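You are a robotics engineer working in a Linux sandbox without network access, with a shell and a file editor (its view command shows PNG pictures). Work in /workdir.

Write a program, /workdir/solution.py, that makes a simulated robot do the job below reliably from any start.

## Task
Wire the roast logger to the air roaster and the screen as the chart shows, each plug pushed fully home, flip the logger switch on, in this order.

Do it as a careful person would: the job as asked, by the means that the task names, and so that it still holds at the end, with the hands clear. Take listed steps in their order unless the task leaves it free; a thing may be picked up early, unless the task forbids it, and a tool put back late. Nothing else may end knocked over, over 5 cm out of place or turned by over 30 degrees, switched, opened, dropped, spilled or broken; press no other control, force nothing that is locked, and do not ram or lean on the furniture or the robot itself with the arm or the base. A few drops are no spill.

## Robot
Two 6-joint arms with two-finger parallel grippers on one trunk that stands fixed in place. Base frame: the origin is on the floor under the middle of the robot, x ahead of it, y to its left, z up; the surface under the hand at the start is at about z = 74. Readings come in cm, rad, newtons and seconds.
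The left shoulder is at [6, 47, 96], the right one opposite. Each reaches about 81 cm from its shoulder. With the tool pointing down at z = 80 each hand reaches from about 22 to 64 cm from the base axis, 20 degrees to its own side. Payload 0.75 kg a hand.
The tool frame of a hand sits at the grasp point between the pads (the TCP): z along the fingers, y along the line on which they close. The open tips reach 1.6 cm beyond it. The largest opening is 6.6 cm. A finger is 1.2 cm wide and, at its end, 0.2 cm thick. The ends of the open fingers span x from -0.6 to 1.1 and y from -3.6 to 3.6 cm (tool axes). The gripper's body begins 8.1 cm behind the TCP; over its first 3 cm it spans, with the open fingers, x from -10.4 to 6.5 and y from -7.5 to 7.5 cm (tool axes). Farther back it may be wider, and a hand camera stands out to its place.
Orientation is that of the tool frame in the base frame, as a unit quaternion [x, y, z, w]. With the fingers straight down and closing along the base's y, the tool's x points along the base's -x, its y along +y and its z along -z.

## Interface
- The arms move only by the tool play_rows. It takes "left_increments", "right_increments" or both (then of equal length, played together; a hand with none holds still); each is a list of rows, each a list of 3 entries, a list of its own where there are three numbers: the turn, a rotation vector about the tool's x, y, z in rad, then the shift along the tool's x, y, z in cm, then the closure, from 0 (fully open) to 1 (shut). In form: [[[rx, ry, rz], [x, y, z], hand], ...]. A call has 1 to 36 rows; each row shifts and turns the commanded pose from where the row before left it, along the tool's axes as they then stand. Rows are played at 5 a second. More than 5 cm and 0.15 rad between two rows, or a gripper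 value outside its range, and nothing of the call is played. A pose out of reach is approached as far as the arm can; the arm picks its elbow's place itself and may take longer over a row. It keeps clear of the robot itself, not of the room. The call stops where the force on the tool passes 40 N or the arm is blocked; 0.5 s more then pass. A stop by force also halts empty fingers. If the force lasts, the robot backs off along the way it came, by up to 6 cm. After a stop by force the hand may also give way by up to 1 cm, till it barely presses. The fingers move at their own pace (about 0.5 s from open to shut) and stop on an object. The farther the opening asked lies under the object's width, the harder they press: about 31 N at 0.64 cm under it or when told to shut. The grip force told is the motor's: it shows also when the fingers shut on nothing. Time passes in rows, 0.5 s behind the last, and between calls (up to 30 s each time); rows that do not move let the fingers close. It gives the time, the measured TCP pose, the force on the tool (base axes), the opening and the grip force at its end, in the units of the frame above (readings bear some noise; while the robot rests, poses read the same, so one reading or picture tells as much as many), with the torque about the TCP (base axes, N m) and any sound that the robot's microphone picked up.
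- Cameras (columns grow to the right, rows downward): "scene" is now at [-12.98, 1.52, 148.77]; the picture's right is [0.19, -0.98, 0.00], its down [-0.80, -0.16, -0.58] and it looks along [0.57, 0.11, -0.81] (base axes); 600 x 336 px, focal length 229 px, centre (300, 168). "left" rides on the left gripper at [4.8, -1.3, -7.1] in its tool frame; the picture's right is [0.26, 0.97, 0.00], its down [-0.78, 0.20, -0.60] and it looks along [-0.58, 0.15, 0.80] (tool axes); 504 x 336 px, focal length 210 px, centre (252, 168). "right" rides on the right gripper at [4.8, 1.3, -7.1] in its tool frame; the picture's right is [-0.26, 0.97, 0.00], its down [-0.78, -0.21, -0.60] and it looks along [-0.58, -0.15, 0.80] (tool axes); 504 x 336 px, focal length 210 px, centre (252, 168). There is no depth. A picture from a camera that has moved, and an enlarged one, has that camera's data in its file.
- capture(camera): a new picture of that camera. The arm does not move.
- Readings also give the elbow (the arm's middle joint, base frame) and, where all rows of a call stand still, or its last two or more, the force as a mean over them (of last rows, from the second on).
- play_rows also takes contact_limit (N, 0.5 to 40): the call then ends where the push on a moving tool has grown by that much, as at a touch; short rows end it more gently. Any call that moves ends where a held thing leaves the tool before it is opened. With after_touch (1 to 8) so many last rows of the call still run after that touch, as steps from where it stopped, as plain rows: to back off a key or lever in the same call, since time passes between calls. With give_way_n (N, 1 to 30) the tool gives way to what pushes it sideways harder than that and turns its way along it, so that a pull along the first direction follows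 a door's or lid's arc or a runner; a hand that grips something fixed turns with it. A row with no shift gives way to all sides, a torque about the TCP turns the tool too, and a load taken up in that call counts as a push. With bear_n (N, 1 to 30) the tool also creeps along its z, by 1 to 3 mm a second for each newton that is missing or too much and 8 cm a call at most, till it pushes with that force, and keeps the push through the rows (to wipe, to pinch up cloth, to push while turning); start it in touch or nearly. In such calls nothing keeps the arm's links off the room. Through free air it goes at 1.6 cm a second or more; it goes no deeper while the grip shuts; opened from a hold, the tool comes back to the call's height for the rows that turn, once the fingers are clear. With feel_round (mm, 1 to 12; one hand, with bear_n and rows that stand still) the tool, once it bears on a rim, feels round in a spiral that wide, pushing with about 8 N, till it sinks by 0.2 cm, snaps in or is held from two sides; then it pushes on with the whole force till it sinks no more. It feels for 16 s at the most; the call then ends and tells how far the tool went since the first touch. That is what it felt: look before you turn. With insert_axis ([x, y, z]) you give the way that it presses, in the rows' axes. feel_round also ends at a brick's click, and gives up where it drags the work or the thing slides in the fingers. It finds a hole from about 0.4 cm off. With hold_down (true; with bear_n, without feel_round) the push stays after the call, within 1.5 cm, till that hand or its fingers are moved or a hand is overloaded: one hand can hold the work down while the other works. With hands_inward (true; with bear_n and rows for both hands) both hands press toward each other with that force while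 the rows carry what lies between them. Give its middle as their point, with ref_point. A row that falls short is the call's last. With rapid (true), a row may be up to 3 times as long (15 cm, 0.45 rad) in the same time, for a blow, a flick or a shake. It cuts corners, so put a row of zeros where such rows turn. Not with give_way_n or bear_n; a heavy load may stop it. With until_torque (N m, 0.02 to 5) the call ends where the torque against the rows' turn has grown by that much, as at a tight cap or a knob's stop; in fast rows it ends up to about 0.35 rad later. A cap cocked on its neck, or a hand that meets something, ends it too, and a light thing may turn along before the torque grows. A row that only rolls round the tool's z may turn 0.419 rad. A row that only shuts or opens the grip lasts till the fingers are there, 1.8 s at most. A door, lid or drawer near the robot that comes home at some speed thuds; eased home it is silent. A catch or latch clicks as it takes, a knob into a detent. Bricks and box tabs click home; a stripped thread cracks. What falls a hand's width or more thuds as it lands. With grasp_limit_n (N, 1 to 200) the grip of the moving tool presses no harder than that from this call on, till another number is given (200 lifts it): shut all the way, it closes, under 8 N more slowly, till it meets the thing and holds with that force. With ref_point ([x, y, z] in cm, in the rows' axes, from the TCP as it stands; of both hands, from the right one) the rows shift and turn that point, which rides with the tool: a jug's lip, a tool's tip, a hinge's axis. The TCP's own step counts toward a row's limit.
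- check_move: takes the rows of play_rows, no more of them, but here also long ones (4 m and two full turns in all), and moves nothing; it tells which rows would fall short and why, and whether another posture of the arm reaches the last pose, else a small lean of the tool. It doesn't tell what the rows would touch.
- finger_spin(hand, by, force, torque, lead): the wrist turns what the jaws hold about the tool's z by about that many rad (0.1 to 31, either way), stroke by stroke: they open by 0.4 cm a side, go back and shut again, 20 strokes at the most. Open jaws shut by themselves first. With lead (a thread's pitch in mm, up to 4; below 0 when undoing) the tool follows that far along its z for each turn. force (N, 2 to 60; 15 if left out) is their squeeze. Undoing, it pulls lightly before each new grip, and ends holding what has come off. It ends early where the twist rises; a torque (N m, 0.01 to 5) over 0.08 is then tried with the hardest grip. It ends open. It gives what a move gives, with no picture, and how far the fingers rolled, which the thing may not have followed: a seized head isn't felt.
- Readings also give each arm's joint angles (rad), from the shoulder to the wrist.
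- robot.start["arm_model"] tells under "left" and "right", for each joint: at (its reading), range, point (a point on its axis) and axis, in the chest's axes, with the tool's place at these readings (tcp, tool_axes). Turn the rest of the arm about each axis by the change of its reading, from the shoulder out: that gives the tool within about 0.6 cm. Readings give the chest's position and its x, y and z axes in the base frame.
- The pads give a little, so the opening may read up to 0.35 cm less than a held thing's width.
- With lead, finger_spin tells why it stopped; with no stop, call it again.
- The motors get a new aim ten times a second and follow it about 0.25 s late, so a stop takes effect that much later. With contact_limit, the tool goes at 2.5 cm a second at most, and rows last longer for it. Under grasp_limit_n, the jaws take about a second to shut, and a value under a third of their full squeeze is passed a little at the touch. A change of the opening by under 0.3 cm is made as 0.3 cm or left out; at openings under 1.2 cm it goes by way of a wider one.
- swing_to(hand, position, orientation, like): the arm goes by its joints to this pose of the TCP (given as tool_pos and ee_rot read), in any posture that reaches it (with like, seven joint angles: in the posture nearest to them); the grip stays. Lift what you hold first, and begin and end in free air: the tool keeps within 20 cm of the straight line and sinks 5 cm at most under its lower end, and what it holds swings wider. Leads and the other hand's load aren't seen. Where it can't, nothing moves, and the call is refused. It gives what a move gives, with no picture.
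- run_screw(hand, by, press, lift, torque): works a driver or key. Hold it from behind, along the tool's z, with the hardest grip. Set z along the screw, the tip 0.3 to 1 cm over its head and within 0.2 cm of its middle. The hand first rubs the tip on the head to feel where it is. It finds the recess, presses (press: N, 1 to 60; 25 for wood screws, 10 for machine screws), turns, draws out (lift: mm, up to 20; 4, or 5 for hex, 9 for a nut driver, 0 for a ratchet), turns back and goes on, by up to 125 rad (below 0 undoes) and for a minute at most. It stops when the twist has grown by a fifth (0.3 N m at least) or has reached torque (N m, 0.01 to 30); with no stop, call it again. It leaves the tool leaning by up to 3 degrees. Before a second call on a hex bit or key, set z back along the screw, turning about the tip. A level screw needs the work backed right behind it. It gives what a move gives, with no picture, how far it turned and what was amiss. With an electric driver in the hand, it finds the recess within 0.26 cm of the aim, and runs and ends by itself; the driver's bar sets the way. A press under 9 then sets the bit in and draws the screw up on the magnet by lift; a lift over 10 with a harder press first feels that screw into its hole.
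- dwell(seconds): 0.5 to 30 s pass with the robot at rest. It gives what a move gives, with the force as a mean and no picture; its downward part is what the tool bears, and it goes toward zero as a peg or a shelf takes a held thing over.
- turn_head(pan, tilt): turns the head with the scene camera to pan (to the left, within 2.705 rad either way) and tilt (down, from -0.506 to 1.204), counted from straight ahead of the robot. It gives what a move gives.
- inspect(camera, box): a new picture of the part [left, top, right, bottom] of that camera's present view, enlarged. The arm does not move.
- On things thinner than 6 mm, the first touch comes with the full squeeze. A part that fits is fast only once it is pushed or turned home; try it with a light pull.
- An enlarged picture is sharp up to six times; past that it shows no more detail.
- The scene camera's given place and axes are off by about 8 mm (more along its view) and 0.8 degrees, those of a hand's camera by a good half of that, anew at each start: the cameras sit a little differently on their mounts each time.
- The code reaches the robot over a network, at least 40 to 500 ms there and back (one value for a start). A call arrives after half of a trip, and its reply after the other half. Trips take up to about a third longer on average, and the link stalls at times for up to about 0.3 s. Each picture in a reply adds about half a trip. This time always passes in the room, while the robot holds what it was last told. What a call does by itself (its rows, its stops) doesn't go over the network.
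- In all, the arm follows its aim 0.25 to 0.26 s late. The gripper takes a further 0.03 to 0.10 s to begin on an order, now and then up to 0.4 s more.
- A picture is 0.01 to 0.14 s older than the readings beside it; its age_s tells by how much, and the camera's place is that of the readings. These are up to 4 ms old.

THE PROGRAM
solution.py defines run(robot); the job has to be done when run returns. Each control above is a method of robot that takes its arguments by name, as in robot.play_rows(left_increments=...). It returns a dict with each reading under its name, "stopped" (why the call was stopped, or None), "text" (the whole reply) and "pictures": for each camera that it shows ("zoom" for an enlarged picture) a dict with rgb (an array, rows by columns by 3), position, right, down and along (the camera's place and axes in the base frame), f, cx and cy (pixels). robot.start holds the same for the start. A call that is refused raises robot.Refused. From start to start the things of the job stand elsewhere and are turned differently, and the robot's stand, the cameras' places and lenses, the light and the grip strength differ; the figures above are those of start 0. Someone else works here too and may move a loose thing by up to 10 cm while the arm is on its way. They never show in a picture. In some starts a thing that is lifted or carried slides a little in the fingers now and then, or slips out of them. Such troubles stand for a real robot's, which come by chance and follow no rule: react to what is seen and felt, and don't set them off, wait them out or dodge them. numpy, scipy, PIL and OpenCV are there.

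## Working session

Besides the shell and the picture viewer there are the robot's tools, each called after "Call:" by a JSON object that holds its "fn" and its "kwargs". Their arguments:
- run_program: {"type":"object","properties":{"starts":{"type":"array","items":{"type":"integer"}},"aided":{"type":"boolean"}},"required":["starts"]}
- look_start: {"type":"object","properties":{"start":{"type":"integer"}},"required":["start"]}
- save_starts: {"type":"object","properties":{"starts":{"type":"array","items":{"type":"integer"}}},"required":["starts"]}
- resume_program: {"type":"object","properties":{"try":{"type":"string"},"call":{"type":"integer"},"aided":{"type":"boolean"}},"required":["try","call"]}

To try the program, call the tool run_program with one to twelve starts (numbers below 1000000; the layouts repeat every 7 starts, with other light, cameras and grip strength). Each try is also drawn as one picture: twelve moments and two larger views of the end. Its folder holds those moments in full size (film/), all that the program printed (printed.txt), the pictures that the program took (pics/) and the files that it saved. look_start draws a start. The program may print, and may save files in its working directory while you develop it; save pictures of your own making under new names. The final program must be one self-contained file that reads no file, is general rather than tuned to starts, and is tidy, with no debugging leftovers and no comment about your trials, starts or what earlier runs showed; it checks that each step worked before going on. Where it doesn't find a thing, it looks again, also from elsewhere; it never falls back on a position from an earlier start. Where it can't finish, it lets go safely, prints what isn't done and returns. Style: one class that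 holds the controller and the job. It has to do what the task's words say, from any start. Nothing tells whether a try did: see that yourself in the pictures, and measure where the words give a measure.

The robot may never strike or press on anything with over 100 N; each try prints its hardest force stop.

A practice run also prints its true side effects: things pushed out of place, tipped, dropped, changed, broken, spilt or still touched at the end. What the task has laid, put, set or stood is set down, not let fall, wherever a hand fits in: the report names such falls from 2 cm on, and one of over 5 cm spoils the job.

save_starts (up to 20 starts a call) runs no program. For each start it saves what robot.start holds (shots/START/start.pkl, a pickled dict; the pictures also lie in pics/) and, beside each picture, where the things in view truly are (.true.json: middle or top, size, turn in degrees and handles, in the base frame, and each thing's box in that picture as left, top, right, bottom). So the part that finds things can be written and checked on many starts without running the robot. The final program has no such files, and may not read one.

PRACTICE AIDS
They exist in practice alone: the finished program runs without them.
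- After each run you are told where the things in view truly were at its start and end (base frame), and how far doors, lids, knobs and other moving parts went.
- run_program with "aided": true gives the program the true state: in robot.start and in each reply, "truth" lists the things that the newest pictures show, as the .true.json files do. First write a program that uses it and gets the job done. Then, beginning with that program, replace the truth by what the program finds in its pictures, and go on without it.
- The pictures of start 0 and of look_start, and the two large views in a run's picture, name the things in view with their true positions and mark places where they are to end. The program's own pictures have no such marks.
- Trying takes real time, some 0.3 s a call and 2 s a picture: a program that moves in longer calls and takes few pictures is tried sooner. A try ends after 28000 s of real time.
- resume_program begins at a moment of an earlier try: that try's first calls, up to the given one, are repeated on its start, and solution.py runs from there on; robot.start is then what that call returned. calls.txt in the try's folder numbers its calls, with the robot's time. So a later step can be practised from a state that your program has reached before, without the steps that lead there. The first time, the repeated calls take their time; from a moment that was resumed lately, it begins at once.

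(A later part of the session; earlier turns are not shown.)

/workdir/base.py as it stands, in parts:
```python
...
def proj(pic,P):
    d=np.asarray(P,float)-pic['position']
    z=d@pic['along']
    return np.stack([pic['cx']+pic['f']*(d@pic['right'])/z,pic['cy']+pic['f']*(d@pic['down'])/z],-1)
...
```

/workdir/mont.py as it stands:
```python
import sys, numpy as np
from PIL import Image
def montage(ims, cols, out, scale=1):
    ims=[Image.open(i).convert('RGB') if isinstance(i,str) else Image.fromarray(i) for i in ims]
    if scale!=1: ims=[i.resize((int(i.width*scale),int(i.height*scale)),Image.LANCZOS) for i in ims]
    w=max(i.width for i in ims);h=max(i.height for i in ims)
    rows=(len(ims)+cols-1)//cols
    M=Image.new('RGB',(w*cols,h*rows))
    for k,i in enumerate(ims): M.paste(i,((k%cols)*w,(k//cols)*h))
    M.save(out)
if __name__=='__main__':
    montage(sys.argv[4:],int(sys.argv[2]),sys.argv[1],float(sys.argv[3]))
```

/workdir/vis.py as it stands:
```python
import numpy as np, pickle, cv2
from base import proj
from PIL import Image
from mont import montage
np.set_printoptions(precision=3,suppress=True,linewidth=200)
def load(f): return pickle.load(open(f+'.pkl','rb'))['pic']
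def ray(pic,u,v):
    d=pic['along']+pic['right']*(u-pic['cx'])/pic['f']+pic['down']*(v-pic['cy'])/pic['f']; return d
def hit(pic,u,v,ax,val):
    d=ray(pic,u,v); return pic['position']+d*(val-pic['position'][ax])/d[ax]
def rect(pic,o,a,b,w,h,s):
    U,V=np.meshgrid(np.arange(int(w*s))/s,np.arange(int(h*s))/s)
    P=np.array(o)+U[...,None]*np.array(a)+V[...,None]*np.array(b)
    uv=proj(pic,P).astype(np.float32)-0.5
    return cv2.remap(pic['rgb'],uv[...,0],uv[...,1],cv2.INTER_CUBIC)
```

Call:
{"fn": "run_program", "kwargs": {"starts": [0,8,16]}}

```text
start 0: the program ran to its end; ended at 116 s after 135 calls; force stops 0; side effects: none; picture: runs/005_start0/film.png
truly, at the start (base frame, cm): green lead middle [28.8, 42.0, 74.3]; green plug middle [43.9, 37.7, 74.6], turned -124.0 degrees; green plug middle [38.3, 29.5, 74.6], turned -124.0 degrees; yellow lead middle [33.4, 1.8, 74.3]; yellow plug middle [47.8, 8.1, 74.6], turned -85.0 degrees; yellow plug middle [48.7, -1.9, 74.6], turned -85.0 degrees; red lead middle [33.2, 22.8, 74.3]; red plug middle [49.0, 28.0, 74.6], turned -105.0 degrees; red plug middle [46.4, 18.4, 74.6], turned -105.0 degrees; black lead middle [30.0, -14.2, 74.3]; black plug middle [37.9, -4.8, 74.7], turned -64.0 degrees; black plug middle [42.2, -13.8, 74.7], turned -64.0 degrees; blue lead middle [34.3, -31.0, 74.3]; blue plug middle [47.3, -29.9, 74.7], turned -108.0 degrees; blue plug middle [44.1, -39.5, 74.7], turned -108.0 degrees; logger switch middle [58.0, -12.3, 82.6], turned to 8.0 degrees (shut 8.0, open -8.0)
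truly, at the end (base frame, cm): green lead middle [28.8, 42.0, 74.3]; green plug middle [43.9, 37.7, 74.6], turned -124.0 degrees; green plug middle [38.3, 29.5, 74.6], turned -124.0 degrees; yellow lead middle [33.4, 1.8, 74.3]; yellow plug middle [47.8, 8.1, 74.6], turned -85.0 degrees; yellow plug middle [48.7, -1.9, 74.6], turned -85.0 degrees; red lead middle [33.2, 22.8, 74.3]; red plug middle [49.0, 28.0, 74.6], turned -105.0 degrees; red plug middle [46.4, 18.4, 74.6], turned -105.0 degrees; black lead middle [30.0, -14.2, 74.3]; black plug middle [37.9, -4.8, 74.7], turned -64.0 degrees; black plug middle [42.2, -13.8, 74.7], turned -64.0 degrees; blue lead middle [34.3, -31.0, 74.3]; blue plug middle [47.3, -29.9, 74.7], turned -108.0 degrees; blue plug middle [44.1, -39.5, 74.7], turned -108.0 degrees; logger switch middle [58.0, -12.3, 82.6], turned to 8.0 degrees (shut 8.0, open -8.0)
truly, parts that move: logger switch turns from 8 (shut) to -8 (open) degrees: 8 at the start, 8 to 8 on the way, 8 at the end
75 79.74] rot err [-0.45  0.18  0.74] F [-6.5, -9.0, 2.3] None J [0.944, 0.946, 0.0, 1.005, -0.49, 1.047, 1.208]
right cmd [45.79 -3.77 79.19] got [45.81 -4.06 78.06] rot err [-1.5   0.92 -0.32] F [6.1, 8.6, -3.8] None J [0.944, 0.84, 0.0, 1.295, -0.557, 0.735, 1.295]
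right cmd [46.02 -0.61 79.98] got [46.36 -1.04 79.92] rot err [-0.6   0.15 -0.09] F [-6.3, -10.7, 1.1] None J [0.97, 1.063, 0.0, 0.744, -0.398, 1.229, 1.494]
right cmd [45.87 -0.11 81.1 ] got [45.54 -0.1  79.66] rot err [-1.1   0.84 -0.13] F [6.2, 10.9, -2.5] None J [0.963, 0.965, 0.0, 0.944, -0.342, 1.011, 0.862]
right cmd [43.66 -0.9  82.34] got [43.72 -1.11 81.02] rot err [-1.32  0.97  0.18] F [7.0, 11.0, -2.9] None J [1.009, 0.883, 0.0, 1.077, -0.457, 1.004, 1.241]
right cmd [47.8  -6.08 84.02] got [47.81 -6.46 83.15] rot err [-0.83  0.59 -0.36] F [-3.2, -3.7, -2.0] None J [0.862, 0.874, 0.0, 0.981, -0.291, 1.18, 1.216]
right cmd [45.72 -6.5  81.4 ] got [45.97 -6.88 80.33] rot err [-0.65  1.08 -1.27] F [6.4, 7.7, -3.7] None J [0.871, 0.744, 0.0, 1.36, -0.354, 0.759, 0.911]
right cmd [42.39 -6.9  80.27] got [42.77 -6.79 80.56] rot err [ 0.44 -0.13  0.21] F [2.0, 0.9, 1.3] None J [1.009, 0.74, 0.0, 1.414, -0.679, 0.881, 1.436]
right cmd [ 44.2  -13.88  82.84] got [ 43.98 -14.14  81.74] rot err [-0.96  0.79 -0.41] F [2.1, 1.5, -3.7] None J [0.771, 0.644, 0.0, 1.447, -0.173, 0.99, 0.956]
right cmd [ 43.63 -12.85  83.83] got [ 43.61 -12.99  82.99] rot err [-0.39  1.07 -0.01] F [5.9, 5.5, -3.2] None J [0.813, 0.602, 0.0, 1.491, -0.248, 0.929, 1.182]
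right cmd [ 46.48 -13.75  83.84] got [ 46.2  -13.67  83.89] rot err [ 0.2   0.16 -0.46] F [-6.3, -4.6, 1.7] None J [0.735, 0.606, 0.0, 1.445, -0.14, 0.915, 0.689]
right cmd [ 43.18 -31.51  81.96] got [ 43.03 -31.17  81.62] rot err [-0.07  0.97  0.26] F [4.7, 3.1, -2.5] None J [0.475, 0.298, 0.0, 2.114, -0.325, 0.459, 0.744]
right cmd [ 43.28 -30.44  80.67] got [ 43.25 -29.99  81.08] rot err [0.43 0.09 0.13] F [-1.3, 1.6, 1.9] None J [0.468, 0.311, 0.0, 2.131, -0.225, 0.361, 0.379]
right cmd [ 43.05 -31.03  81.26] got [ 43.02 -31.16  80.88] rot err [ 0.1   0.73 -0.12] F [3.4, 0.1, -3.7] None J [0.466, 0.311, 0.0, 2.133, -0.325, 0.407, 0.524]
right cmd [ 35. -31.  95.] got [ 34.92 -31.3   94.39] rot err [-0.47  0.71  0.07] F [0.4, -1.3, -3.4] None J [0.553, -0.103, 0.0, 2.098, -0.106, 1.014, 0.6]
right cmd [ 30. -42. 105.] got [ 29.86 -41.72 104.55] rot err [ 0.34  0.57 -0.23] F [0.4, 1.8, -2.2] None J [0.211, -0.372, 0.0, 1.995, 0.007, 1.527, 0.215]

start 8: the program ran to its end; ended at 155 s after 135 calls; force stops 0; side effects: none; picture: runs/005_start8/film.png
truly, at the start (base frame, cm): green lead middle [30.1, 24.3, 74.3]; green plug middle [45.3, 28.8, 74.6], turned -93.0 degrees; green plug middle [44.7, 18.8, 74.6], turned -93.0 degrees; yellow lead middle [29.2, 5.5, 74.3]; yellow plug middle [44.5, 8.9, 74.6], turned -96.0 degrees; yellow plug middle [43.5, -1.1, 74.6], turned -96.0 degrees; red lead middle [29.6, 17.9, 74.3]; red plug middle [44.2, 23.5, 74.6], turned -87.0 degrees; red plug middle [44.7, 13.5, 74.6], turned -87.0 degrees; black lead middle [33.6, -13.3, 74.4]; black plug middle [44.4, -7.6, 74.7], turned -86.0 degrees; black plug middle [45.1, -17.6, 74.7], turned -86.0 degrees; blue lead middle [25.7, -14.8, 74.3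]; blue plug middle [38.6, -12.8, 74.7], turned -104.0 degrees; blue plug middle [36.2, -22.5, 74.7], turned -104.0 degrees; logger switch middle [58.0, -12.3, 82.6], turned to 8.0 degrees (shut 8.0, open -8.0)
truly, at the end (base frame, cm): green lead middle [30.1, 24.3, 74.3]; green plug middle [45.3, 28.8, 74.6], turned -93.0 degrees; green plug middle [44.7, 18.8, 74.6], turned -93.0 degrees; yellow lead middle [29.2, 5.5, 74.3]; yellow plug middle [44.5, 8.9, 74.6], turned -96.0 degrees; yellow plug middle [43.5, -1.1, 74.6], turned -96.0 degrees; red lead middle [29.6, 17.9, 74.3]; red plug middle [44.2, 23.5, 74.6], turned -87.0 degrees; red plug middle [44.7, 13.5, 74.6], turned -87.0 degrees; black lead middle [33.6, -13.3, 74.4]; black plug middle [44.4, -7.6, 74.7], turned -86.0 degrees; black plug middle [45.1, -17.6, 74.7], turned -86.0 degrees; blue lead middle [25.7, -14.8, 74.3]; blue plug middle [38.6, -12.8, 74.7], turned -104.0 degrees; blue plug middle [36.2, -22.5, 74.7], turned -104.0 degrees; logger switch middle [58.0, -12.3, 82.6], turned to 8.0 degrees (shut 8.0, open -8.0)
truly, parts that move: logger switch turns from 8 (shut) to -8 (open) degrees: 8 at the start, 8 to 8 on the way, 8 at the end
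6 -3.55 79.79] rot err [-0.34  0.4   0.76] F [-6.2, -8.1, 1.7] None J [0.944, 0.951, 0.0, 0.99, -0.483, 1.052, 1.199]
right cmd [45.79 -3.77 79.19] got [45.91 -3.89 78.09] rot err [-1.3   0.78 -0.16] F [7.2, 8.5, -3.9] None J [0.944, 0.841, 0.0, 1.29, -0.557, 0.731, 1.293]
right cmd [46.02 -0.61 79.98] got [46.37 -0.84 80.02] rot err [-0.49  0.    0.4 ] F [-7.0, -11.3, 1.8] None J [0.97, 1.065, 0.0, 0.738, -0.398, 1.227, 1.487]
right cmd [45.87 -0.11 81.1 ] got [45.53 -0.08 79.77] rot err [-0.78  0.42 -0.31] F [7.3, 12.5, -2.4] None J [0.963, 0.958, 0.0, 0.956, -0.349, 0.998, 0.871]
right cmd [43.66 -0.9  82.34] got [43.8  -0.97 81.01] rot err [-0.98  0.71  0.26] F [6.3, 11.2, -4.0] None J [1.009, 0.885, 0.0, 1.075, -0.459, 0.997, 1.243]
right cmd [47.8  -6.08 84.02] got [47.99 -6.39 83.26] rot err [-0.45  0.54 -0.53] F [-4.1, -4.8, -1.2] None J [0.859, 0.878, 0.0, 0.97, -0.288, 1.182, 1.215]
right cmd [45.72 -6.5  81.4 ] got [46.06 -6.8  80.33] rot err [-0.92  1.06 -1.09] F [6.4, 7.2, -4.2] None J [0.871, 0.747, 0.0, 1.353, -0.354, 0.764, 0.904]
right cmd [42.39 -6.9  80.27] got [42.76 -6.77 80.53] rot err [ 0.33 -0.13  0.18] F [1.5, 2.3, 0.7] None J [1.009, 0.744, 0.0, 1.41, -0.677, 0.887, 1.436]
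right cmd [ 44.2  -13.88  82.84] got [ 44.17 -14.32  81.66] rot err [-1.22  0.8  -0.09] F [0.4, 0.0, -4.0] None J [0.766, 0.648, 0.0, 1.443, -0.175, 0.991, 0.948]
right cmd [ 43.63 -12.85  83.83] got [ 43.87 -13.    82.98] rot err [-0.42  0.84 -0.01] F [7.1, 6.6, -1.8] None J [0.81, 0.604, 0.0, 1.489, -0.253, 0.923, 1.182]
right cmd [ 46.48 -13.75  83.84] got [ 46.3  -13.71  83.95] rot err [ 0.22  0.05 -0.57] F [-7.0, -4.9, 1.8] None J [0.733, 0.606, 0.0, 1.442, -0.14, 0.916, 0.688]
right cmd [ 43.18 -31.51  81.96] got [ 43.25 -31.08  81.59] rot err [0.05 0.85 0.28] F [5.8, 3.3, -4.1] None J [0.473, 0.304, 0.0, 2.107, -0.321, 0.461, 0.738]
right cmd [ 43.28 -30.44  80.67] got [ 43.44 -29.84  81.01] rot err [ 0.75 -0.44  0.05] F [1.2, 2.3, 2.7] None J [0.468, 0.314, 0.0, 2.129, -0.23, 0.349, 0.387]
right cmd [ 43.05 -31.03  81.26] got [ 43.13 -31.06  80.84] rot err [ 0.2   0.39 -0.45] F [3.9, 0.7, -2.9] None J [0.469, 0.314, 0.0, 2.131, -0.339, 0.401, 0.545]
right cmd [ 35. -31.  95.] got [ 35.06 -31.24  94.33] rot err [0.   0.82 0.  ] F [1.1, -0.8, -3.9] None J [0.546, -0.098, 0.0, 2.094, -0.098, 1.011, 0.592]
right cmd [ 30. -42. 105.] got [ 29.9  -41.68 104.47] rot err [0.23 0.57 0.  ] F [-0.6, 0.8, -1.8] None J [0.215, -0.37, 0.0, 1.997, 0.005, 1.524, 0.215]

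start 16: the program ran to its end; ended at 177 s after 135 calls; force stops 0; side effects: none; picture: runs/005_start16/film.png
truly, at the start (base frame, cm): green lead middle [30.2, 33.6, 74.3]; green plug middle [42.4, 43.5, 74.6], turned -70.0 degrees; green plug middle [45.9, 34.1, 74.6], turned -70.0 degrees; yellow lead middle [33.3, 1.0, 74.3]; yellow plug middle [46.9, 8.9, 74.6], turned -78.0 degrees; yellow plug middle [48.9, -0.9, 74.6], turned -78.0 degrees; red lead middle [33.7, 19.4, 74.3]; red plug middle [48.1, 25.5, 74.6], turned -86.0 degrees; red plug middle [48.9, 15.6, 74.6], turned -86.0 degrees; black lead middle [35.2, -10.2, 74.3]; black plug middle [46.4, -5.4, 74.7], turned -91.0 degrees; black plug middle [46.2, -15.4, 74.7], turned -91.0 degrees; blue lead middle [33.3, -26.5, 74.3]; blue plug middle [45.7, -22.7, 74.7], turned -95.0 degrees; blue plug middle [44.8, -32.6, 74.7], turned -95.0 degrees; logger switch middle [58.0, -12.3, 82.6], turned to 8.0 degrees (shut 8.0, open -8.0)
truly, at the end (base frame, cm): green lead middle [30.2, 33.6, 74.3]; green plug middle [42.4, 43.5, 74.6], turned -70.0 degrees; green plug middle [45.9, 34.1, 74.6], turned -70.0 degrees; yellow lead middle [33.3, 1.0, 74.3]; yellow plug middle [46.9, 8.9, 74.6], turned -78.0 degrees; yellow plug middle [48.9, -0.9, 74.6], turned -78.0 degrees; red lead middle [33.7, 19.4, 74.3]; red plug middle [48.1, 25.5, 74.6], turned -86.0 degrees; red plug middle [48.9, 15.6, 74.6], turned -86.0 degrees; black lead middle [35.2, -10.2, 74.3]; black plug middle [46.4, -5.4, 74.7], turned -91.0 degrees; black plug middle [46.2, -15.4, 74.7], turned -91.0 degrees; blue lead middle [33.3, -26.5, 74.3]; blue plug middle [45.7, -22.7, 74.7], turned -95.0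 degrees; blue plug middle [44.8, -32.6, 74.7], turned -95.0 degrees; logger switch middle [58.0, -12.3, 82.6], turned to 8.0 degrees (shut 8.0, open -8.0)
truly, parts that move: logger switch turns from 8 (shut) to -8 (open) degrees: 8 at the start, 8 to 8 on the way, 8 at the end
78 79.64] rot err [-0.22  0.63  0.31] F [-7.2, -9.6, 2.4] None J [0.942, 0.944, 0.0, 1.007, -0.48, 1.047, 1.208]
right cmd [45.79 -3.77 79.19] got [45.86 -4.05 78.08] rot err [-1.22  1.04 -0.48] F [7.5, 7.7, -3.3] None J [0.942, 0.838, 0.0, 1.295, -0.555, 0.733, 1.299]
right cmd [46.02 -0.61 79.98] got [46.14 -0.84 79.87] rot err [-0.2   0.31  0.46] F [-8.1, -11.9, 1.7] None J [0.972, 1.056, 0.0, 0.757, -0.391, 1.216, 1.491]
right cmd [45.87 -0.11 81.1 ] got [45.56 -0.14 79.79] rot err [-0.95  0.74 -0.22] F [8.1, 12.2, -2.5] None J [0.962, 0.96, 0.0, 0.949, -0.342, 1.007, 0.862]
right cmd [43.66 -0.9  82.34] got [43.66 -0.98 81.14] rot err [-0.87  0.96  0.29] F [7.2, 11.0, -3.7] None J [1.009, 0.88, 0.0, 1.08, -0.454, 0.997, 1.241]
right cmd [47.8  -6.08 84.02] got [47.89 -6.71 82.86] rot err [-0.91  0.94 -0.27] F [-1.2, -2.3, -2.8] None J [0.855, 0.876, 0.0, 0.984, -0.286, 1.176, 1.208]
right cmd [45.72 -6.5  81.4 ] got [45.77 -6.72 80.31] rot err [-0.51  0.96 -0.77] F [7.4, 9.2, -3.6] None J [0.876, 0.74, 0.0, 1.368, -0.354, 0.752, 0.909]
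right cmd [42.39 -6.9  80.27] got [42.56 -6.67 80.61] rot err [0.7  0.23 0.15] F [2.5, 3.7, 1.0] None J [1.012, 0.738, 0.0, 1.415, -0.67, 0.883, 1.436]
right cmd [ 44.2  -13.88  82.84] got [ 44.03 -13.93  81.97] rot err [-0.75  0.66 -0.28] F [3.4, 2.4, -4.0] None J [0.773, 0.644, 0.0, 1.44, -0.171, 0.995, 0.955]
right cmd [ 43.63 -12.85  83.83] got [ 43.59 -12.87  83.11] rot err [-0.42  0.95  0.1 ] F [7.1, 6.9, -2.5] None J [0.815, 0.6, 0.0, 1.489, -0.25, 0.929, 1.187]
right cmd [ 46.48 -13.75  83.84] got [ 46.19 -13.71  83.96] rot err [ 0.27  0.4  -0.22] F [-6.1, -6.6, 1.6] None J [0.731, 0.606, 0.0, 1.443, -0.131, 0.918, 0.679]
right cmd [ 43.18 -31.51  81.96] got [ 43.15 -31.21  81.53] rot err [ 0.26  0.97 -0.26] F [5.0, 2.9, -3.3] None J [0.469, 0.302, 0.0, 2.112, -0.318, 0.456, 0.742]
right cmd [ 43.28 -30.44  80.67] got [ 43.3  -30.01  81.05] rot err [ 0.88  0.05 -0.38] F [-0.2, 0.9, 2.7] None J [0.464, 0.311, 0.0, 2.133, -0.216, 0.356, 0.377]
right cmd [ 43.05 -31.03  81.26] got [ 42.94 -31.01  80.84] rot err [ 0.35  0.76 -0.19] F [4.0, 0.9, -3.2] None J [0.471, 0.312, 0.0, 2.133, -0.323, 0.405, 0.527]
right cmd [ 35. -31.  95.] got [ 34.58 -31.2   94.13] rot err [-0.24  0.94  0.09] F [-0.7, -1.0, -3.2] None J [0.559, -0.105, 0.0, 2.11, -0.101, 1.009, 0.606]
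right cmd [ 30. -42. 105.] got [ 29.68 -42.11 104.34] rot err [ 0.46  0.92 -0.34] F [-0.4, 1.6, -3.7] None J [0.195, -0.375, 0.0, 2.007, 0.01, 1.525, 0.199]
```

```bash
cd /workdir; python3 -c "
from vis import *
ims=[]
for s in (0,8,16):
    d=f'runs/005_start{s}/'
    ims+=[d+n+'.png' for n in ('z_roaster','z_logger','z_screen')]
for s in (0,8,16):
    d=f'runs/005_start{s}/'
    ims+=[d+n+'.png' for n in ('left03','left18','right10')]
montage(ims,3,'v/a.png')"
```

```text
(no output)
```

View /workdir/v/a.png

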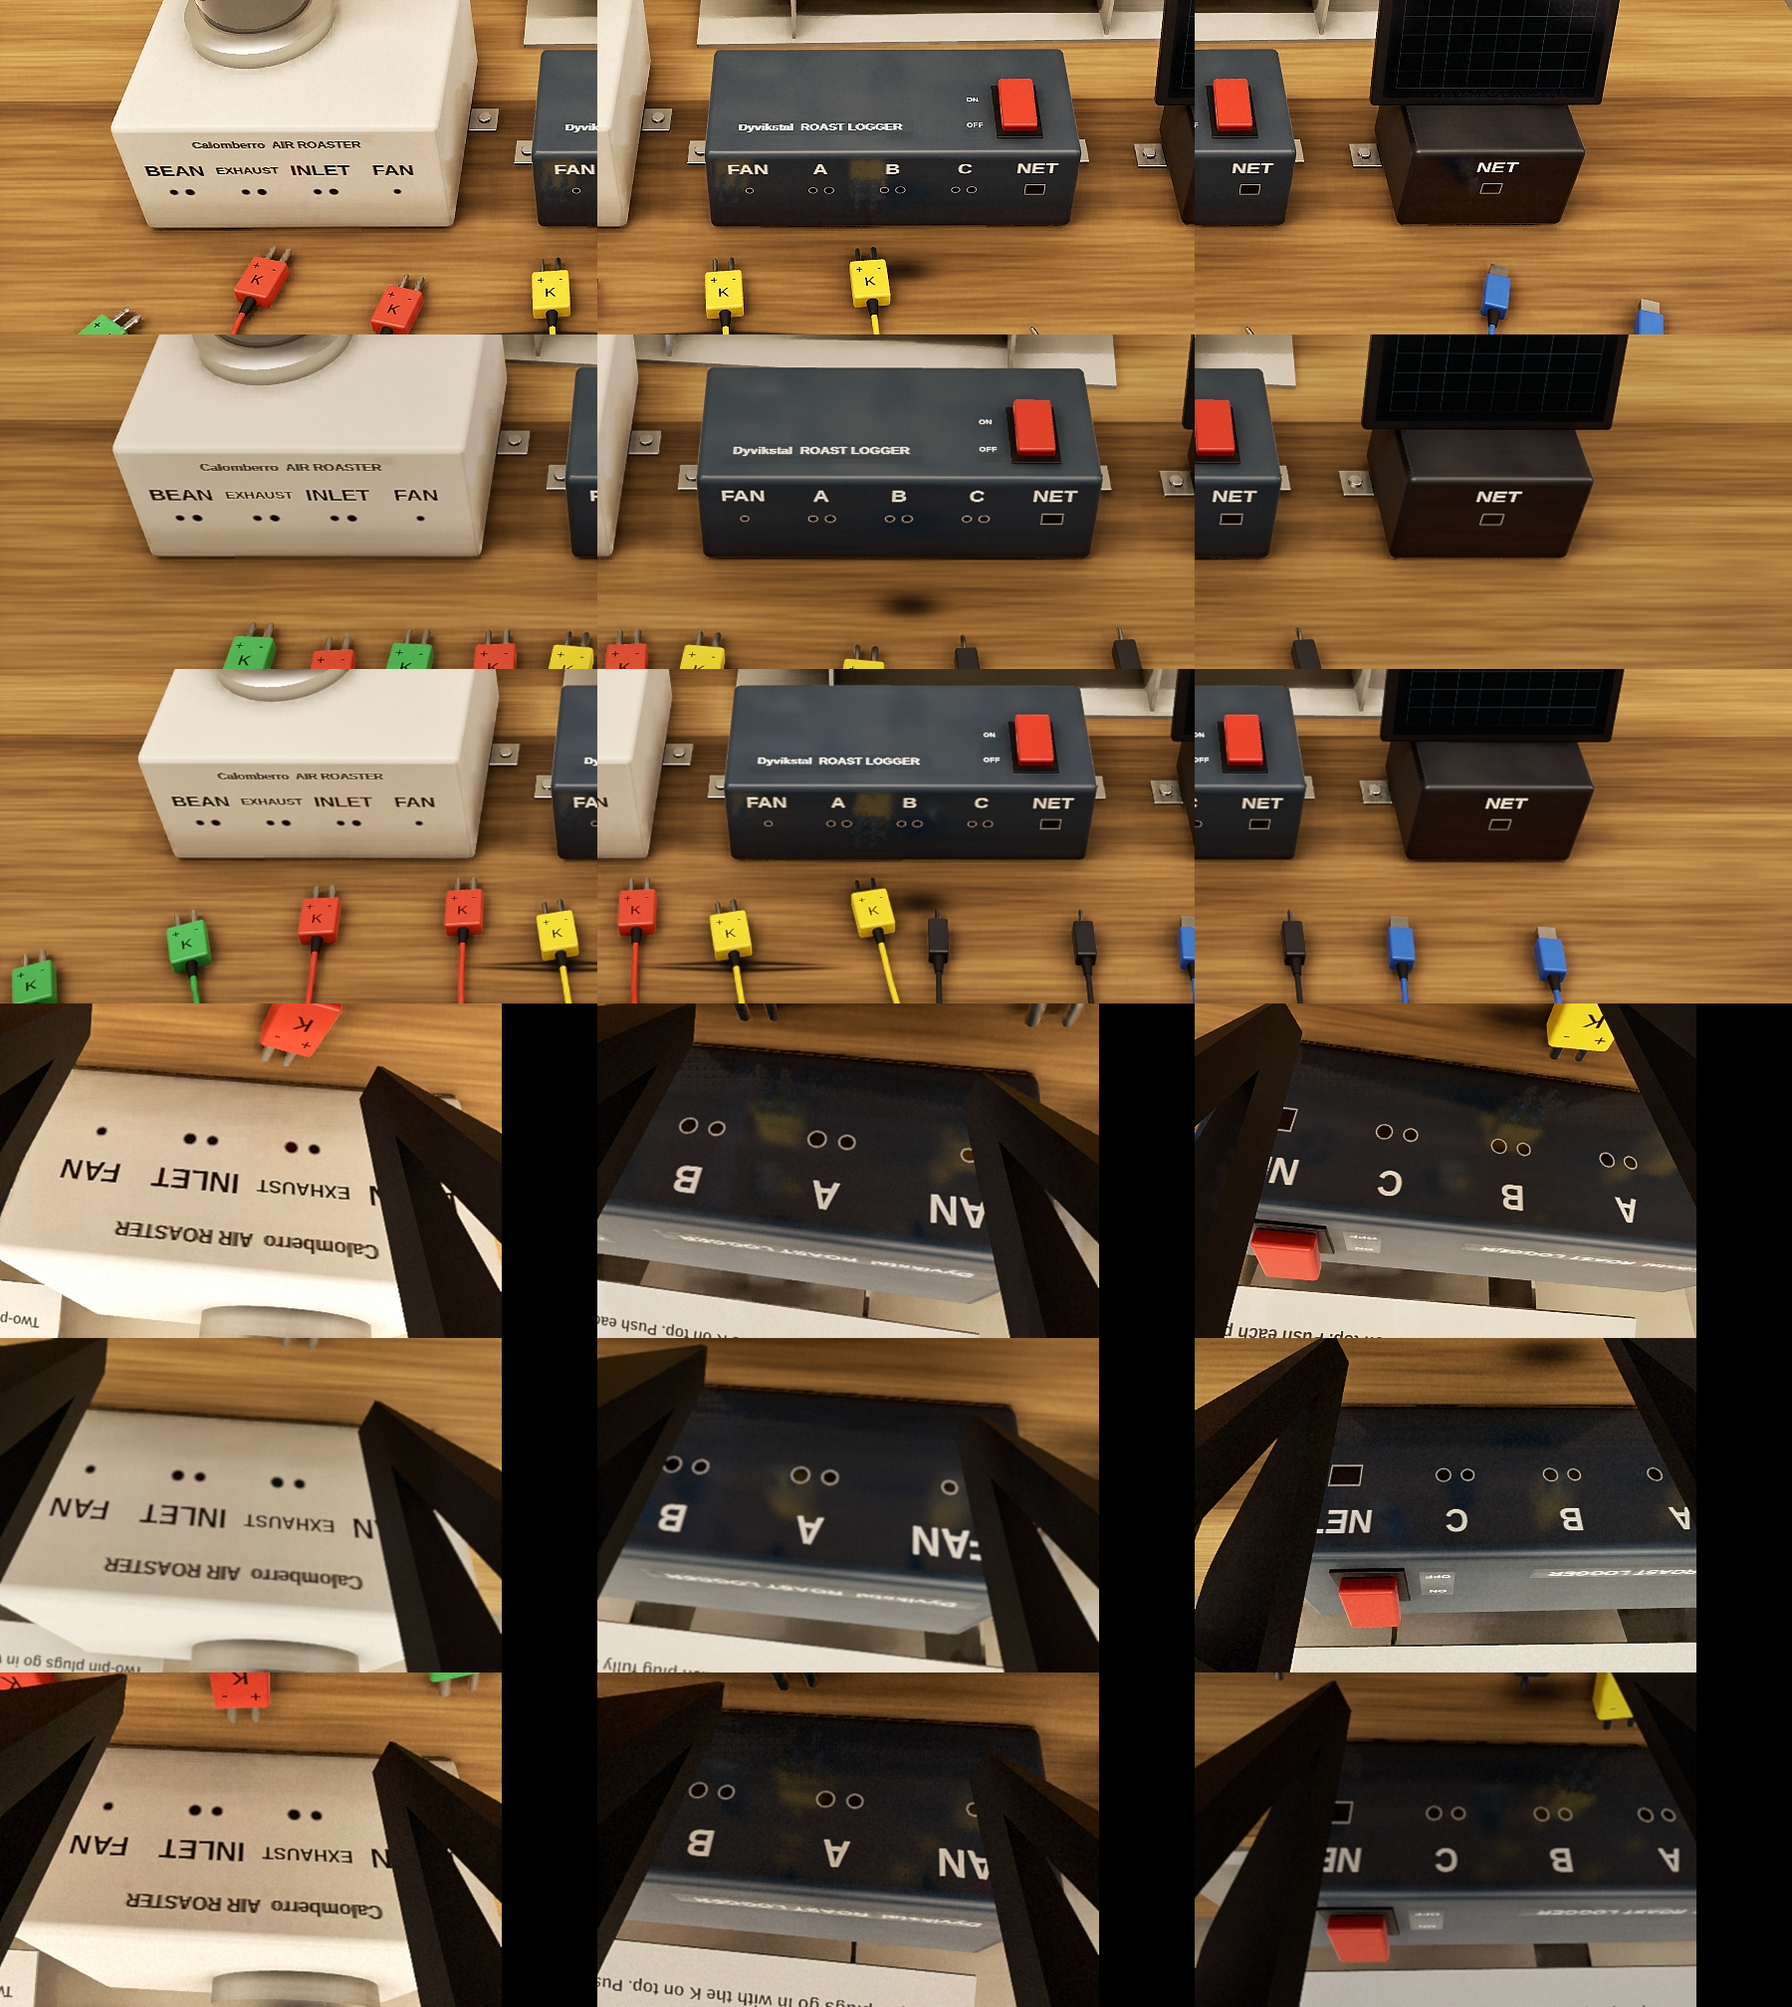

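```bash
cd /workdir; cat > facestudy.py <<'E'
from vis import *
from scipy.spatial.transform import Rotation as Rot
from scipy.optimize import least_squares
from scipy import ndimage as ndi
S=40
def gray(im): return im.astype(np.float32).min(2) if False else im.astype(np.float32)@np.float32([.2,.3,.5])
def rectg(pic,g,T,y0,z0,w,h,s=S):
    # T=(R,t): face->base ; image x runs along -Y, image y along -Z
    U,V=np.meshgrid((np.arange(int(w*s))+.5)/s,(np.arange(int(h*s))+.5)/s)
    P=np.stack([0*U,y0-U,z0-V],-1)@T[0].T+T[1]
    uv=proj(pic,P).astype(np.float32)-.5
    return cv2.remap(g,uv[...,0],uv[...,1],cv2.INTER_LINEAR,borderMode=cv2.BORDER_REPLICATE)
def peak(m):
    j,i=np.unravel_index(m.argmax(),m.shape)
    if not(0<i<m.shape[1]-1 and 0<j<m.shape[0]-1): return None
    f=lambda a,b,c:.5*(a-c)/(a-2*b+c-1e-9)
    return i+f(*m[j,i-1:i+2]),j+f(*m[j-1:j+2,i]),m[j,i]
def make(name,d):
    pic=load(d+'z_'+name); g=gray(pic['rgb'])
    y={'roaster':26.4,'logger':-3.6,'screen':-30.6}[name]
    T=(np.eye(3),np.array([52.85,y+1.1,78.]))
    im=rectg(pic,g,T,14,4,28,6)
    return im
if __name__=='__main__':
    ims=[make(n,'runs/005_start0/') for n in ('roaster','logger','screen')]
    for n,im in zip(('roaster','logger','screen'),ims):
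        ink=im-cv2.medianBlur(im.clip(0,255).astype(np.uint8),61)
        if n=='roaster': ink=-ink
        lab,k=ndi.label(ink>30)
        print(n)
        for i,sl in enumerate(ndi.find_objects(lab)):
            if (lab[sl]==i+1).sum()>60:
                print('  y %.2f w %.2f  z %.2f h %.2f'%(14-(sl[1].start+sl[1].stop)/2/S,(sl[1].stop-sl[1].start)/S,4-(sl[0].start+sl[0].stop)/2/S,(sl[0].stop-sl[0].start)/S),end=';')
        print()
E
python3 facestudy.py
```

```text
roaster
  y -8.30 w 0.95  z 1.96 h 1.07;  y -0.43 w 0.30  z 1.94 h 1.07;  y -1.16 w 0.93  z 1.94 h 1.07;  y -2.14 w 0.82  z 1.95 h 1.05;  y -3.51 w 1.82  z 1.95 h 1.05;  y -6.38 w 0.80  z 1.95 h 1.05;  y -7.24 w 1.02  z 1.95 h 1.05;  y 8.38 w 0.90  z 1.84 h 1.07;  y 7.39 w 1.02  z 1.84 h 1.07;  y 6.35 w 0.95  z 1.84 h 1.07;  y 9.40 w 0.95  z 1.83 h 1.05;  y 3.10 w 1.30  z 1.90 h 0.75;  y 2.11 w 0.62  z 1.90 h 0.75;  y 1.16 w 1.23  z 1.90 h 0.75;  y 4.38 w 1.20  z 1.88 h 0.75;  y -2.85 w 0.70  z -0.29 h 0.72;  y -7.35 w 0.60  z -0.26 h 0.57;  y 2.24 w 0.72  z -0.34 h 0.68;  y -1.71 w 0.62  z -0.30 h 0.60;  y 7.33 w 0.70  z -0.36 h 0.68;  y 3.38 w 0.65  z -0.35 h 0.65;  y 8.46 w 0.62  z -0.38 h 0.65;
logger
  y 13.11 w 0.53  z 3.85 h 0.30;  y -13.31 w 0.68  z 3.41 h 1.18;  y 5.82 w 13.45  z 3.79 h 0.28;  y 13.43 w 1.15  z 3.02 h 0.75;  y -10.68 w 1.85  z 2.21 h 1.07;  y -9.21 w 0.97  z 2.20 h 1.05;  y -5.10 w 1.00  z 2.14 h 1.02;  y 4.96 w 1.02  z 2.09 h 1.07;  y -0.07 w 0.95  z 2.09 h 1.07;  y 10.12 w 1.05  z 2.08 h 1.05;  y 9.06 w 0.97  z 2.08 h 1.05;  y 10.96 w 0.88  z 2.05 h 1.05;  y -10.15 w 1.50  z 0.00 h 1.20;  y -5.70 w 0.75  z -0.01 h 0.78;  y -0.66 w 0.78  z -0.06 h 0.82;  y -4.56 w 0.72  z -0.04 h 0.72;  y 0.46 w 0.68  z -0.08 h 0.70;  y 5.50 w 0.70  z -0.12 h 0.75;  y 4.39 w 0.78  z -0.14 h 0.78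;  y 10.00 w 0.65  z -0.17 h 0.70;
screen
  y 13.68 w 0.65  z 3.41 h 1.18;  y 9.11 w 2.38  z 3.20 h 1.60;  y 9.29 w 0.68  z 3.71 h 0.57;  y 5.49 w 0.62  z 3.86 h 0.28;  y 8.18 w 0.25  z 2.89 h 0.53;  y -1.09 w 0.93  z 2.35 h 1.10;  y 0.81 w 0.93  z 2.34 h 1.07;  y -0.19 w 0.88  z 2.34 h 1.07;  y -0.14 w 1.52  z 0.12 h 1.20;
```

```bash
cd /workdir; cat > facestudy2.py <<'E'
from facestudy import *
import sys
SOCK={'roaster':[(7.5,2),(2.5,2),(-2.5,2),(-7.5,1)],'logger':[(10,1),(5,2),(0,2),(-5,2),(-10,0)],'screen':[(0,0)]}
CEN={'roaster':26.4,'logger':-3.6,'screen':-30.6}
def synth(kind,r,dark):
    n=int(2.0*S) if kind==0 else int(1.0*S)
    k=4;U,V=np.meshgrid(((np.arange(n*k)+.5)/k-n/2)/S,((np.arange(n*k)+.5)/k-n/2)/S)
    if kind==0: d=np.maximum(abs(U)-.66,abs(V)-.5)
    else: d=np.hypot(U,V)-r
    t=np.where(d<0,0,1.) if not dark else np.where(d<0,0,np.where(d<.06,1,.15))
    return cv2.GaussianBlur(cv2.resize(t.astype(np.float32),(n,n),interpolation=cv2.INTER_AREA),(0,0),1.0)
def holes(name):
    out=[]
    for y,k in SOCK[name]:
        dk=name!='roaster'
        if k==2: out+=[(y+.55,0,synth(1,.27,dk)),(y-.55,0,synth(1,.31,dk))]
        elif k==1: out+=[(y,0,synth(1,.25,dk))]
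        else: out+=[(y,0,synth(0,0,dk))]
    return out
def match(pic,g,T,patches,rad,thr=.6):
    obs=[]
    for i,(y,z,t) in enumerate(patches):
        h,w=t.shape;R=int(rad*S)
        im=rectg(pic,g,T,y+(w/2+R)/S,z+(h/2+R)/S,(w+2*R+.01)/S,(h+2*R+.01)/S)
        pk=peak(cv2.matchTemplate(im,t,cv2.TM_CCOEFF_NORMED))
        if pk is None or pk[2]<thr: continue
        P=np.array([0,y-(pk[0]-R)/S,z-(pk[1]-R)/S])
        uv=proj(pic,T[0]@P+T[1]);H,W=g.shape
        if 12<uv[0]<W-12 and 12<uv[1]<H-12: obs.append((i,uv,pk[2]))
    return obs
def upd(T,x): return (Rot.from_rotvec(x[3:]).as_matrix()@T[0],T[1]+x[:3])
def pnp(pic,T,pts,uv,w=(1/3,)*3+(1/.1,)*3,T0=None):
    f=lambda x:np.r_[((proj(pic,pts@upd(T,x)[0].T+upd(T,x)[1])-uv)/.5).ravel(),x*w]
    r=least_squares(f,np.zeros(6),loss='soft_l1');return upd(T,r.x),np.abs(r.fun[:-6]).reshape(-1,2).max(1)*.5
def template(name,d):
    pic=load(d+'z_'+name); g=gray(pic['rgb'])
    T=(np.eye(3),np.array([52.85,CEN[name]+1.1,78.]))
    P=holes(name)
    big=rectg(pic,g,T,15,3,30,6)
    strip=np.zeros((6*S,30*S),np.float32)
    acc=0
    for y,z,t in P:
        h,w=t.shape;R=int(2.2*S)
        acc=acc+cv2.matchTemplate(rectg(pic,g,T,y+(w/2+R)/S,z+(h/2+R)/S,(w+2*R+.01)/S,(h+2*R+.01)/S),t,cv2.TM_CCOEFF_NORMED)
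    j,i=np.unravel_index(acc.argmax(),acc.shape);T=(T[0],T[1]+[0,-(i-R)/S,-(j-R)/S])
    for it in range(2):
        obs=match(pic,g,T,P,.3,.4)
        T,e=pnp(pic,T,np.array([[0,P[i][0],P[i][1]] for i,_,_ in obs]),np.array([o[1] for o in obs]),w=(1,)*3+(1/.01,)*3)
    im=rectg(pic,g,T,14,4,28,6)
    ink=im-cv2.medianBlur(im.clip(0,255).astype(np.uint8),61)
    if name=='roaster': ink=-ink
    for y,k in SOCK[name]:
        a=int((14-y-2.5)*S);seg=ink[int(1*S):int(2.6*S),a:a+5*S].max(0)>40
        cols=np.nonzero(seg)[0];lo,hi=a+cols[0],a+cols[-1];n=max(1,round((hi-lo)/S/1.3))
        for j in range(n):
            c=int(lo+(j+.5)*(hi-lo)/n);hw=int((hi-lo)/n/2+.15*S)
            P.append((14-c/S,2.2,im[int(1.0*S):int(2.6*S),c-hw:c+hw].copy()))
    return P,T
def track(pic,P,T):
    g=gray(pic['rgb']);acc=0;R=int(2.4*S)
    for y,z,t in P:
        h,w=t.shape
        m=cv2.matchTemplate(rectg(pic,g,T,y+(w/2+R)/S,z+(h/2+R)/S,(w+2*R+.01)/S,(h+2*R+.01)/S),t,cv2.TM_CCOEFF_NORMED)
        acc=acc+cv2.GaussianBlur(cv2.dilate(m.clip(0,1)**3,np.ones((11,11))),(0,0),3)
    j,i=np.unravel_index(acc.argmax(),acc.shape);T=(T[0],T[1]+[0,-(i-R)/S,-(j-R)/S])
    for rad,thr in((.45,.6),(.3,.6),(.15,.7),(.1,.75)):
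        obs=match(pic,g,T,P,rad,thr)
        if len(obs)<3: return None
        T,e=pnp(pic,T,np.array([[0,P[i][0],P[i][1]] for i,_,_ in obs]),np.array([o[1] for o in obs]))
    return T,obs,e
if __name__=='__main__':
    out={}
    for s in (0,8,16):
        d=f'runs/005_start{s}/'
        F={n:template(n,d) for n in SOCK}
        print(s,{n:F[n][1][1].round(2) for n in F})
        for h,ys in (('left',[31,27,22,24,29,6,3,1,5,26,33]),('right',[-31,-28,-11,-8,-4,-1,-6,-13,-31])):
            for k in range(3*len(ys)):
                y=ys[k//3];n='roaster' if y>15 else 'logger' if y>-20 else 'screen'
                D=pickle.load(open(d+'%s%02d.pkl'%(h,k),'rb'));pic=D['pic']
                r=track(pic,F[n][0],(np.eye(3),np.array([53.7,CEN[n],78])))
                if r is None: print(s,h,k,'fail');continue
                T,obs,e=r
                if k%6==0: print(s,h,k,n,len(obs),'e %.2f'%np.median(e),(T[1]-[0,CEN[n],0]).round(2),np.degrees(Rot.from_matrix(T[0]).as_rotvec()).round(1))
                pic={a:b for a,b in pic.items() if a!='rgb'}
                out[s,h,k]=dict(n=n,pic=pic,read=D['read'],T=T,obs=[(i,F[n][0][i][:2],uv) for (i,uv,_),ee in zip(obs,e) if ee<1.5])
    pickle.dump(out,open('study.pkl','wb'))
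E
time python3 facestudy2.py
```

```text
0 {'roaster': array([51.92, 27.36, 78.73]), 'logger': array([52.42, -2.58, 78.41]), 'screen': array([ 52.85, -29.64,  78.12])}
0 left 0 roaster 9 e 0.08 [53.91  0.25 77.57] [ 2.9 -0.6 -3.1]
0 left 6 roaster 8 e 0.20 [54.81  0.51 78.18] [ 3.  -2.2 -3.6]
0 left 12 roaster 10 e 0.37 [54.08  0.43 77.52] [ 2.2  0.5 -4.2]
0 left 18 logger 7 e 0.23 [54.36  0.73 77.73] [ 3.2 -2.  -2.8]
0 left 24 logger 5 e 0.31 [54.45  0.64 77.53] [ 3.9 -2.1 -1.4]
0 left 30 roaster 7 e 0.06 [53.67  0.13 77.57] [ 2.3  1.1 -3. ]
0 right 0 screen 3 e 0.03 [53.15 -2.   77.98] [ 3.7 -3.  -4.5]
0 right 1 fail
0 right 6 logger 7 e 0.30 [53.9  -1.54 78.54] [ 4.1  0.5 -4.5]
0 right 12 logger 11 e 0.35 [53.46 -1.96 77.75] [ 3.5  0.7 -4.6]
0 right 18 fail
0 right 24 screen 3 e 0.03 [53.39 -1.94 78.3 ] [ 3.9 -3.3 -4.3]
8 {'roaster': array([53.53, 26.95, 78.13]), 'logger': array([53.82, -2.98, 77.7 ]), 'screen': array([ 52.85, -29.5 ,  78.68])}
8 left 0 roaster 7 e 0.07 [54.15  0.1  77.5 ] [ 1.5 -0.6 -3.4]
8 left 6 roaster 8 e 0.22 [55.16 -0.12 77.94] [ 1.4 -2.  -4.6]
8 left 12 roaster 10 e 0.27 [54.56  0.01 77.56] [ 1.1  0.3 -4.9]
8 left 18 logger 8 e 0.40 [54.38  0.14 77.88] [ 1.7 -1.7 -3. ]
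8 left 24 logger 3 e 0.01 [54.27  0.27 77.57] [ 2.6 -1.9 -2.1]
8 left 30 roaster 5 e 0.08 [53.85  0.1  77.51] [ 0.8  0.1 -4. ]
8 right 0 fail
8 right 1 fail
8 right 2 fail
8 right 3 fail
8 right 4 fail
8 right 5 fail
8 right 6 logger 6 e 0.15 [54.62  1.04 77.84] [-0.9 -3.4  3.5]
8 right 12 logger 9 e 0.30 [54.85  1.32 77.99] [-0.8 -4.4  3.2]
8 right 13 fail
8 right 15 fail
8 right 18 fail
8 right 21 fail
8 right 22 fail
8 right 24 fail
8 right 25 fail
8 right 26 failTraceback (most recent call last):
  File "/workdir/facestudy2.py", line 75, in <module>
    F={n:template(n,d) for n in SOCK}
         ~~~~~~~~^^^^^
  File "/workdir/facestudy2.py", line 54, in template
    cols=np.nonzero(seg)[0];lo,hi=a+cols[0],a+cols[-1];n=max(1,round((hi-lo)/S/1.3))
                                    ~~~~^^^
IndexError: index 0 is out of bounds for axis 0 with size 0

real	0m12.584s
user	0m12.444s
sys	0m0.209s
```

```bash
cd /workdir; python3 - <<'E'
import re
s=open('facestudy2.py').read()
s=s.replace("T=(np.eye(3),np.array([52.85,CEN[name]+1.1,78.]))","T=(np.eye(3),np.array([53.,CEN[name]+(1 if '16' not in d else -1.),78. if '16' not in d else 78.5]))")
open('facestudy2.py','w').write(s)
E
python3 - <<'E'
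from facestudy2 import *
ims=[]
for s,h,k,n in ((8,'right',0,'screen'),(8,'right',13,'logger'),(8,'right',18,'logger'),(0,'right',18,'logger')):
    pic=load(f'runs/005_start{s}/%s%02d'%(h,k))
    ims.append(rect(pic,[53.7,CEN[n]+14,84],[0,-1,0],[0,0,-1],28,10,25))
for n in SOCK:
    ims.append(rect(load('runs/005_start16/z_'+n),[53,CEN[n]+14,84],[0,-1,0],[0,0,-1],28,10,25))
montage(ims,2,'v/a.png')
E
```

```text
(no output)
```

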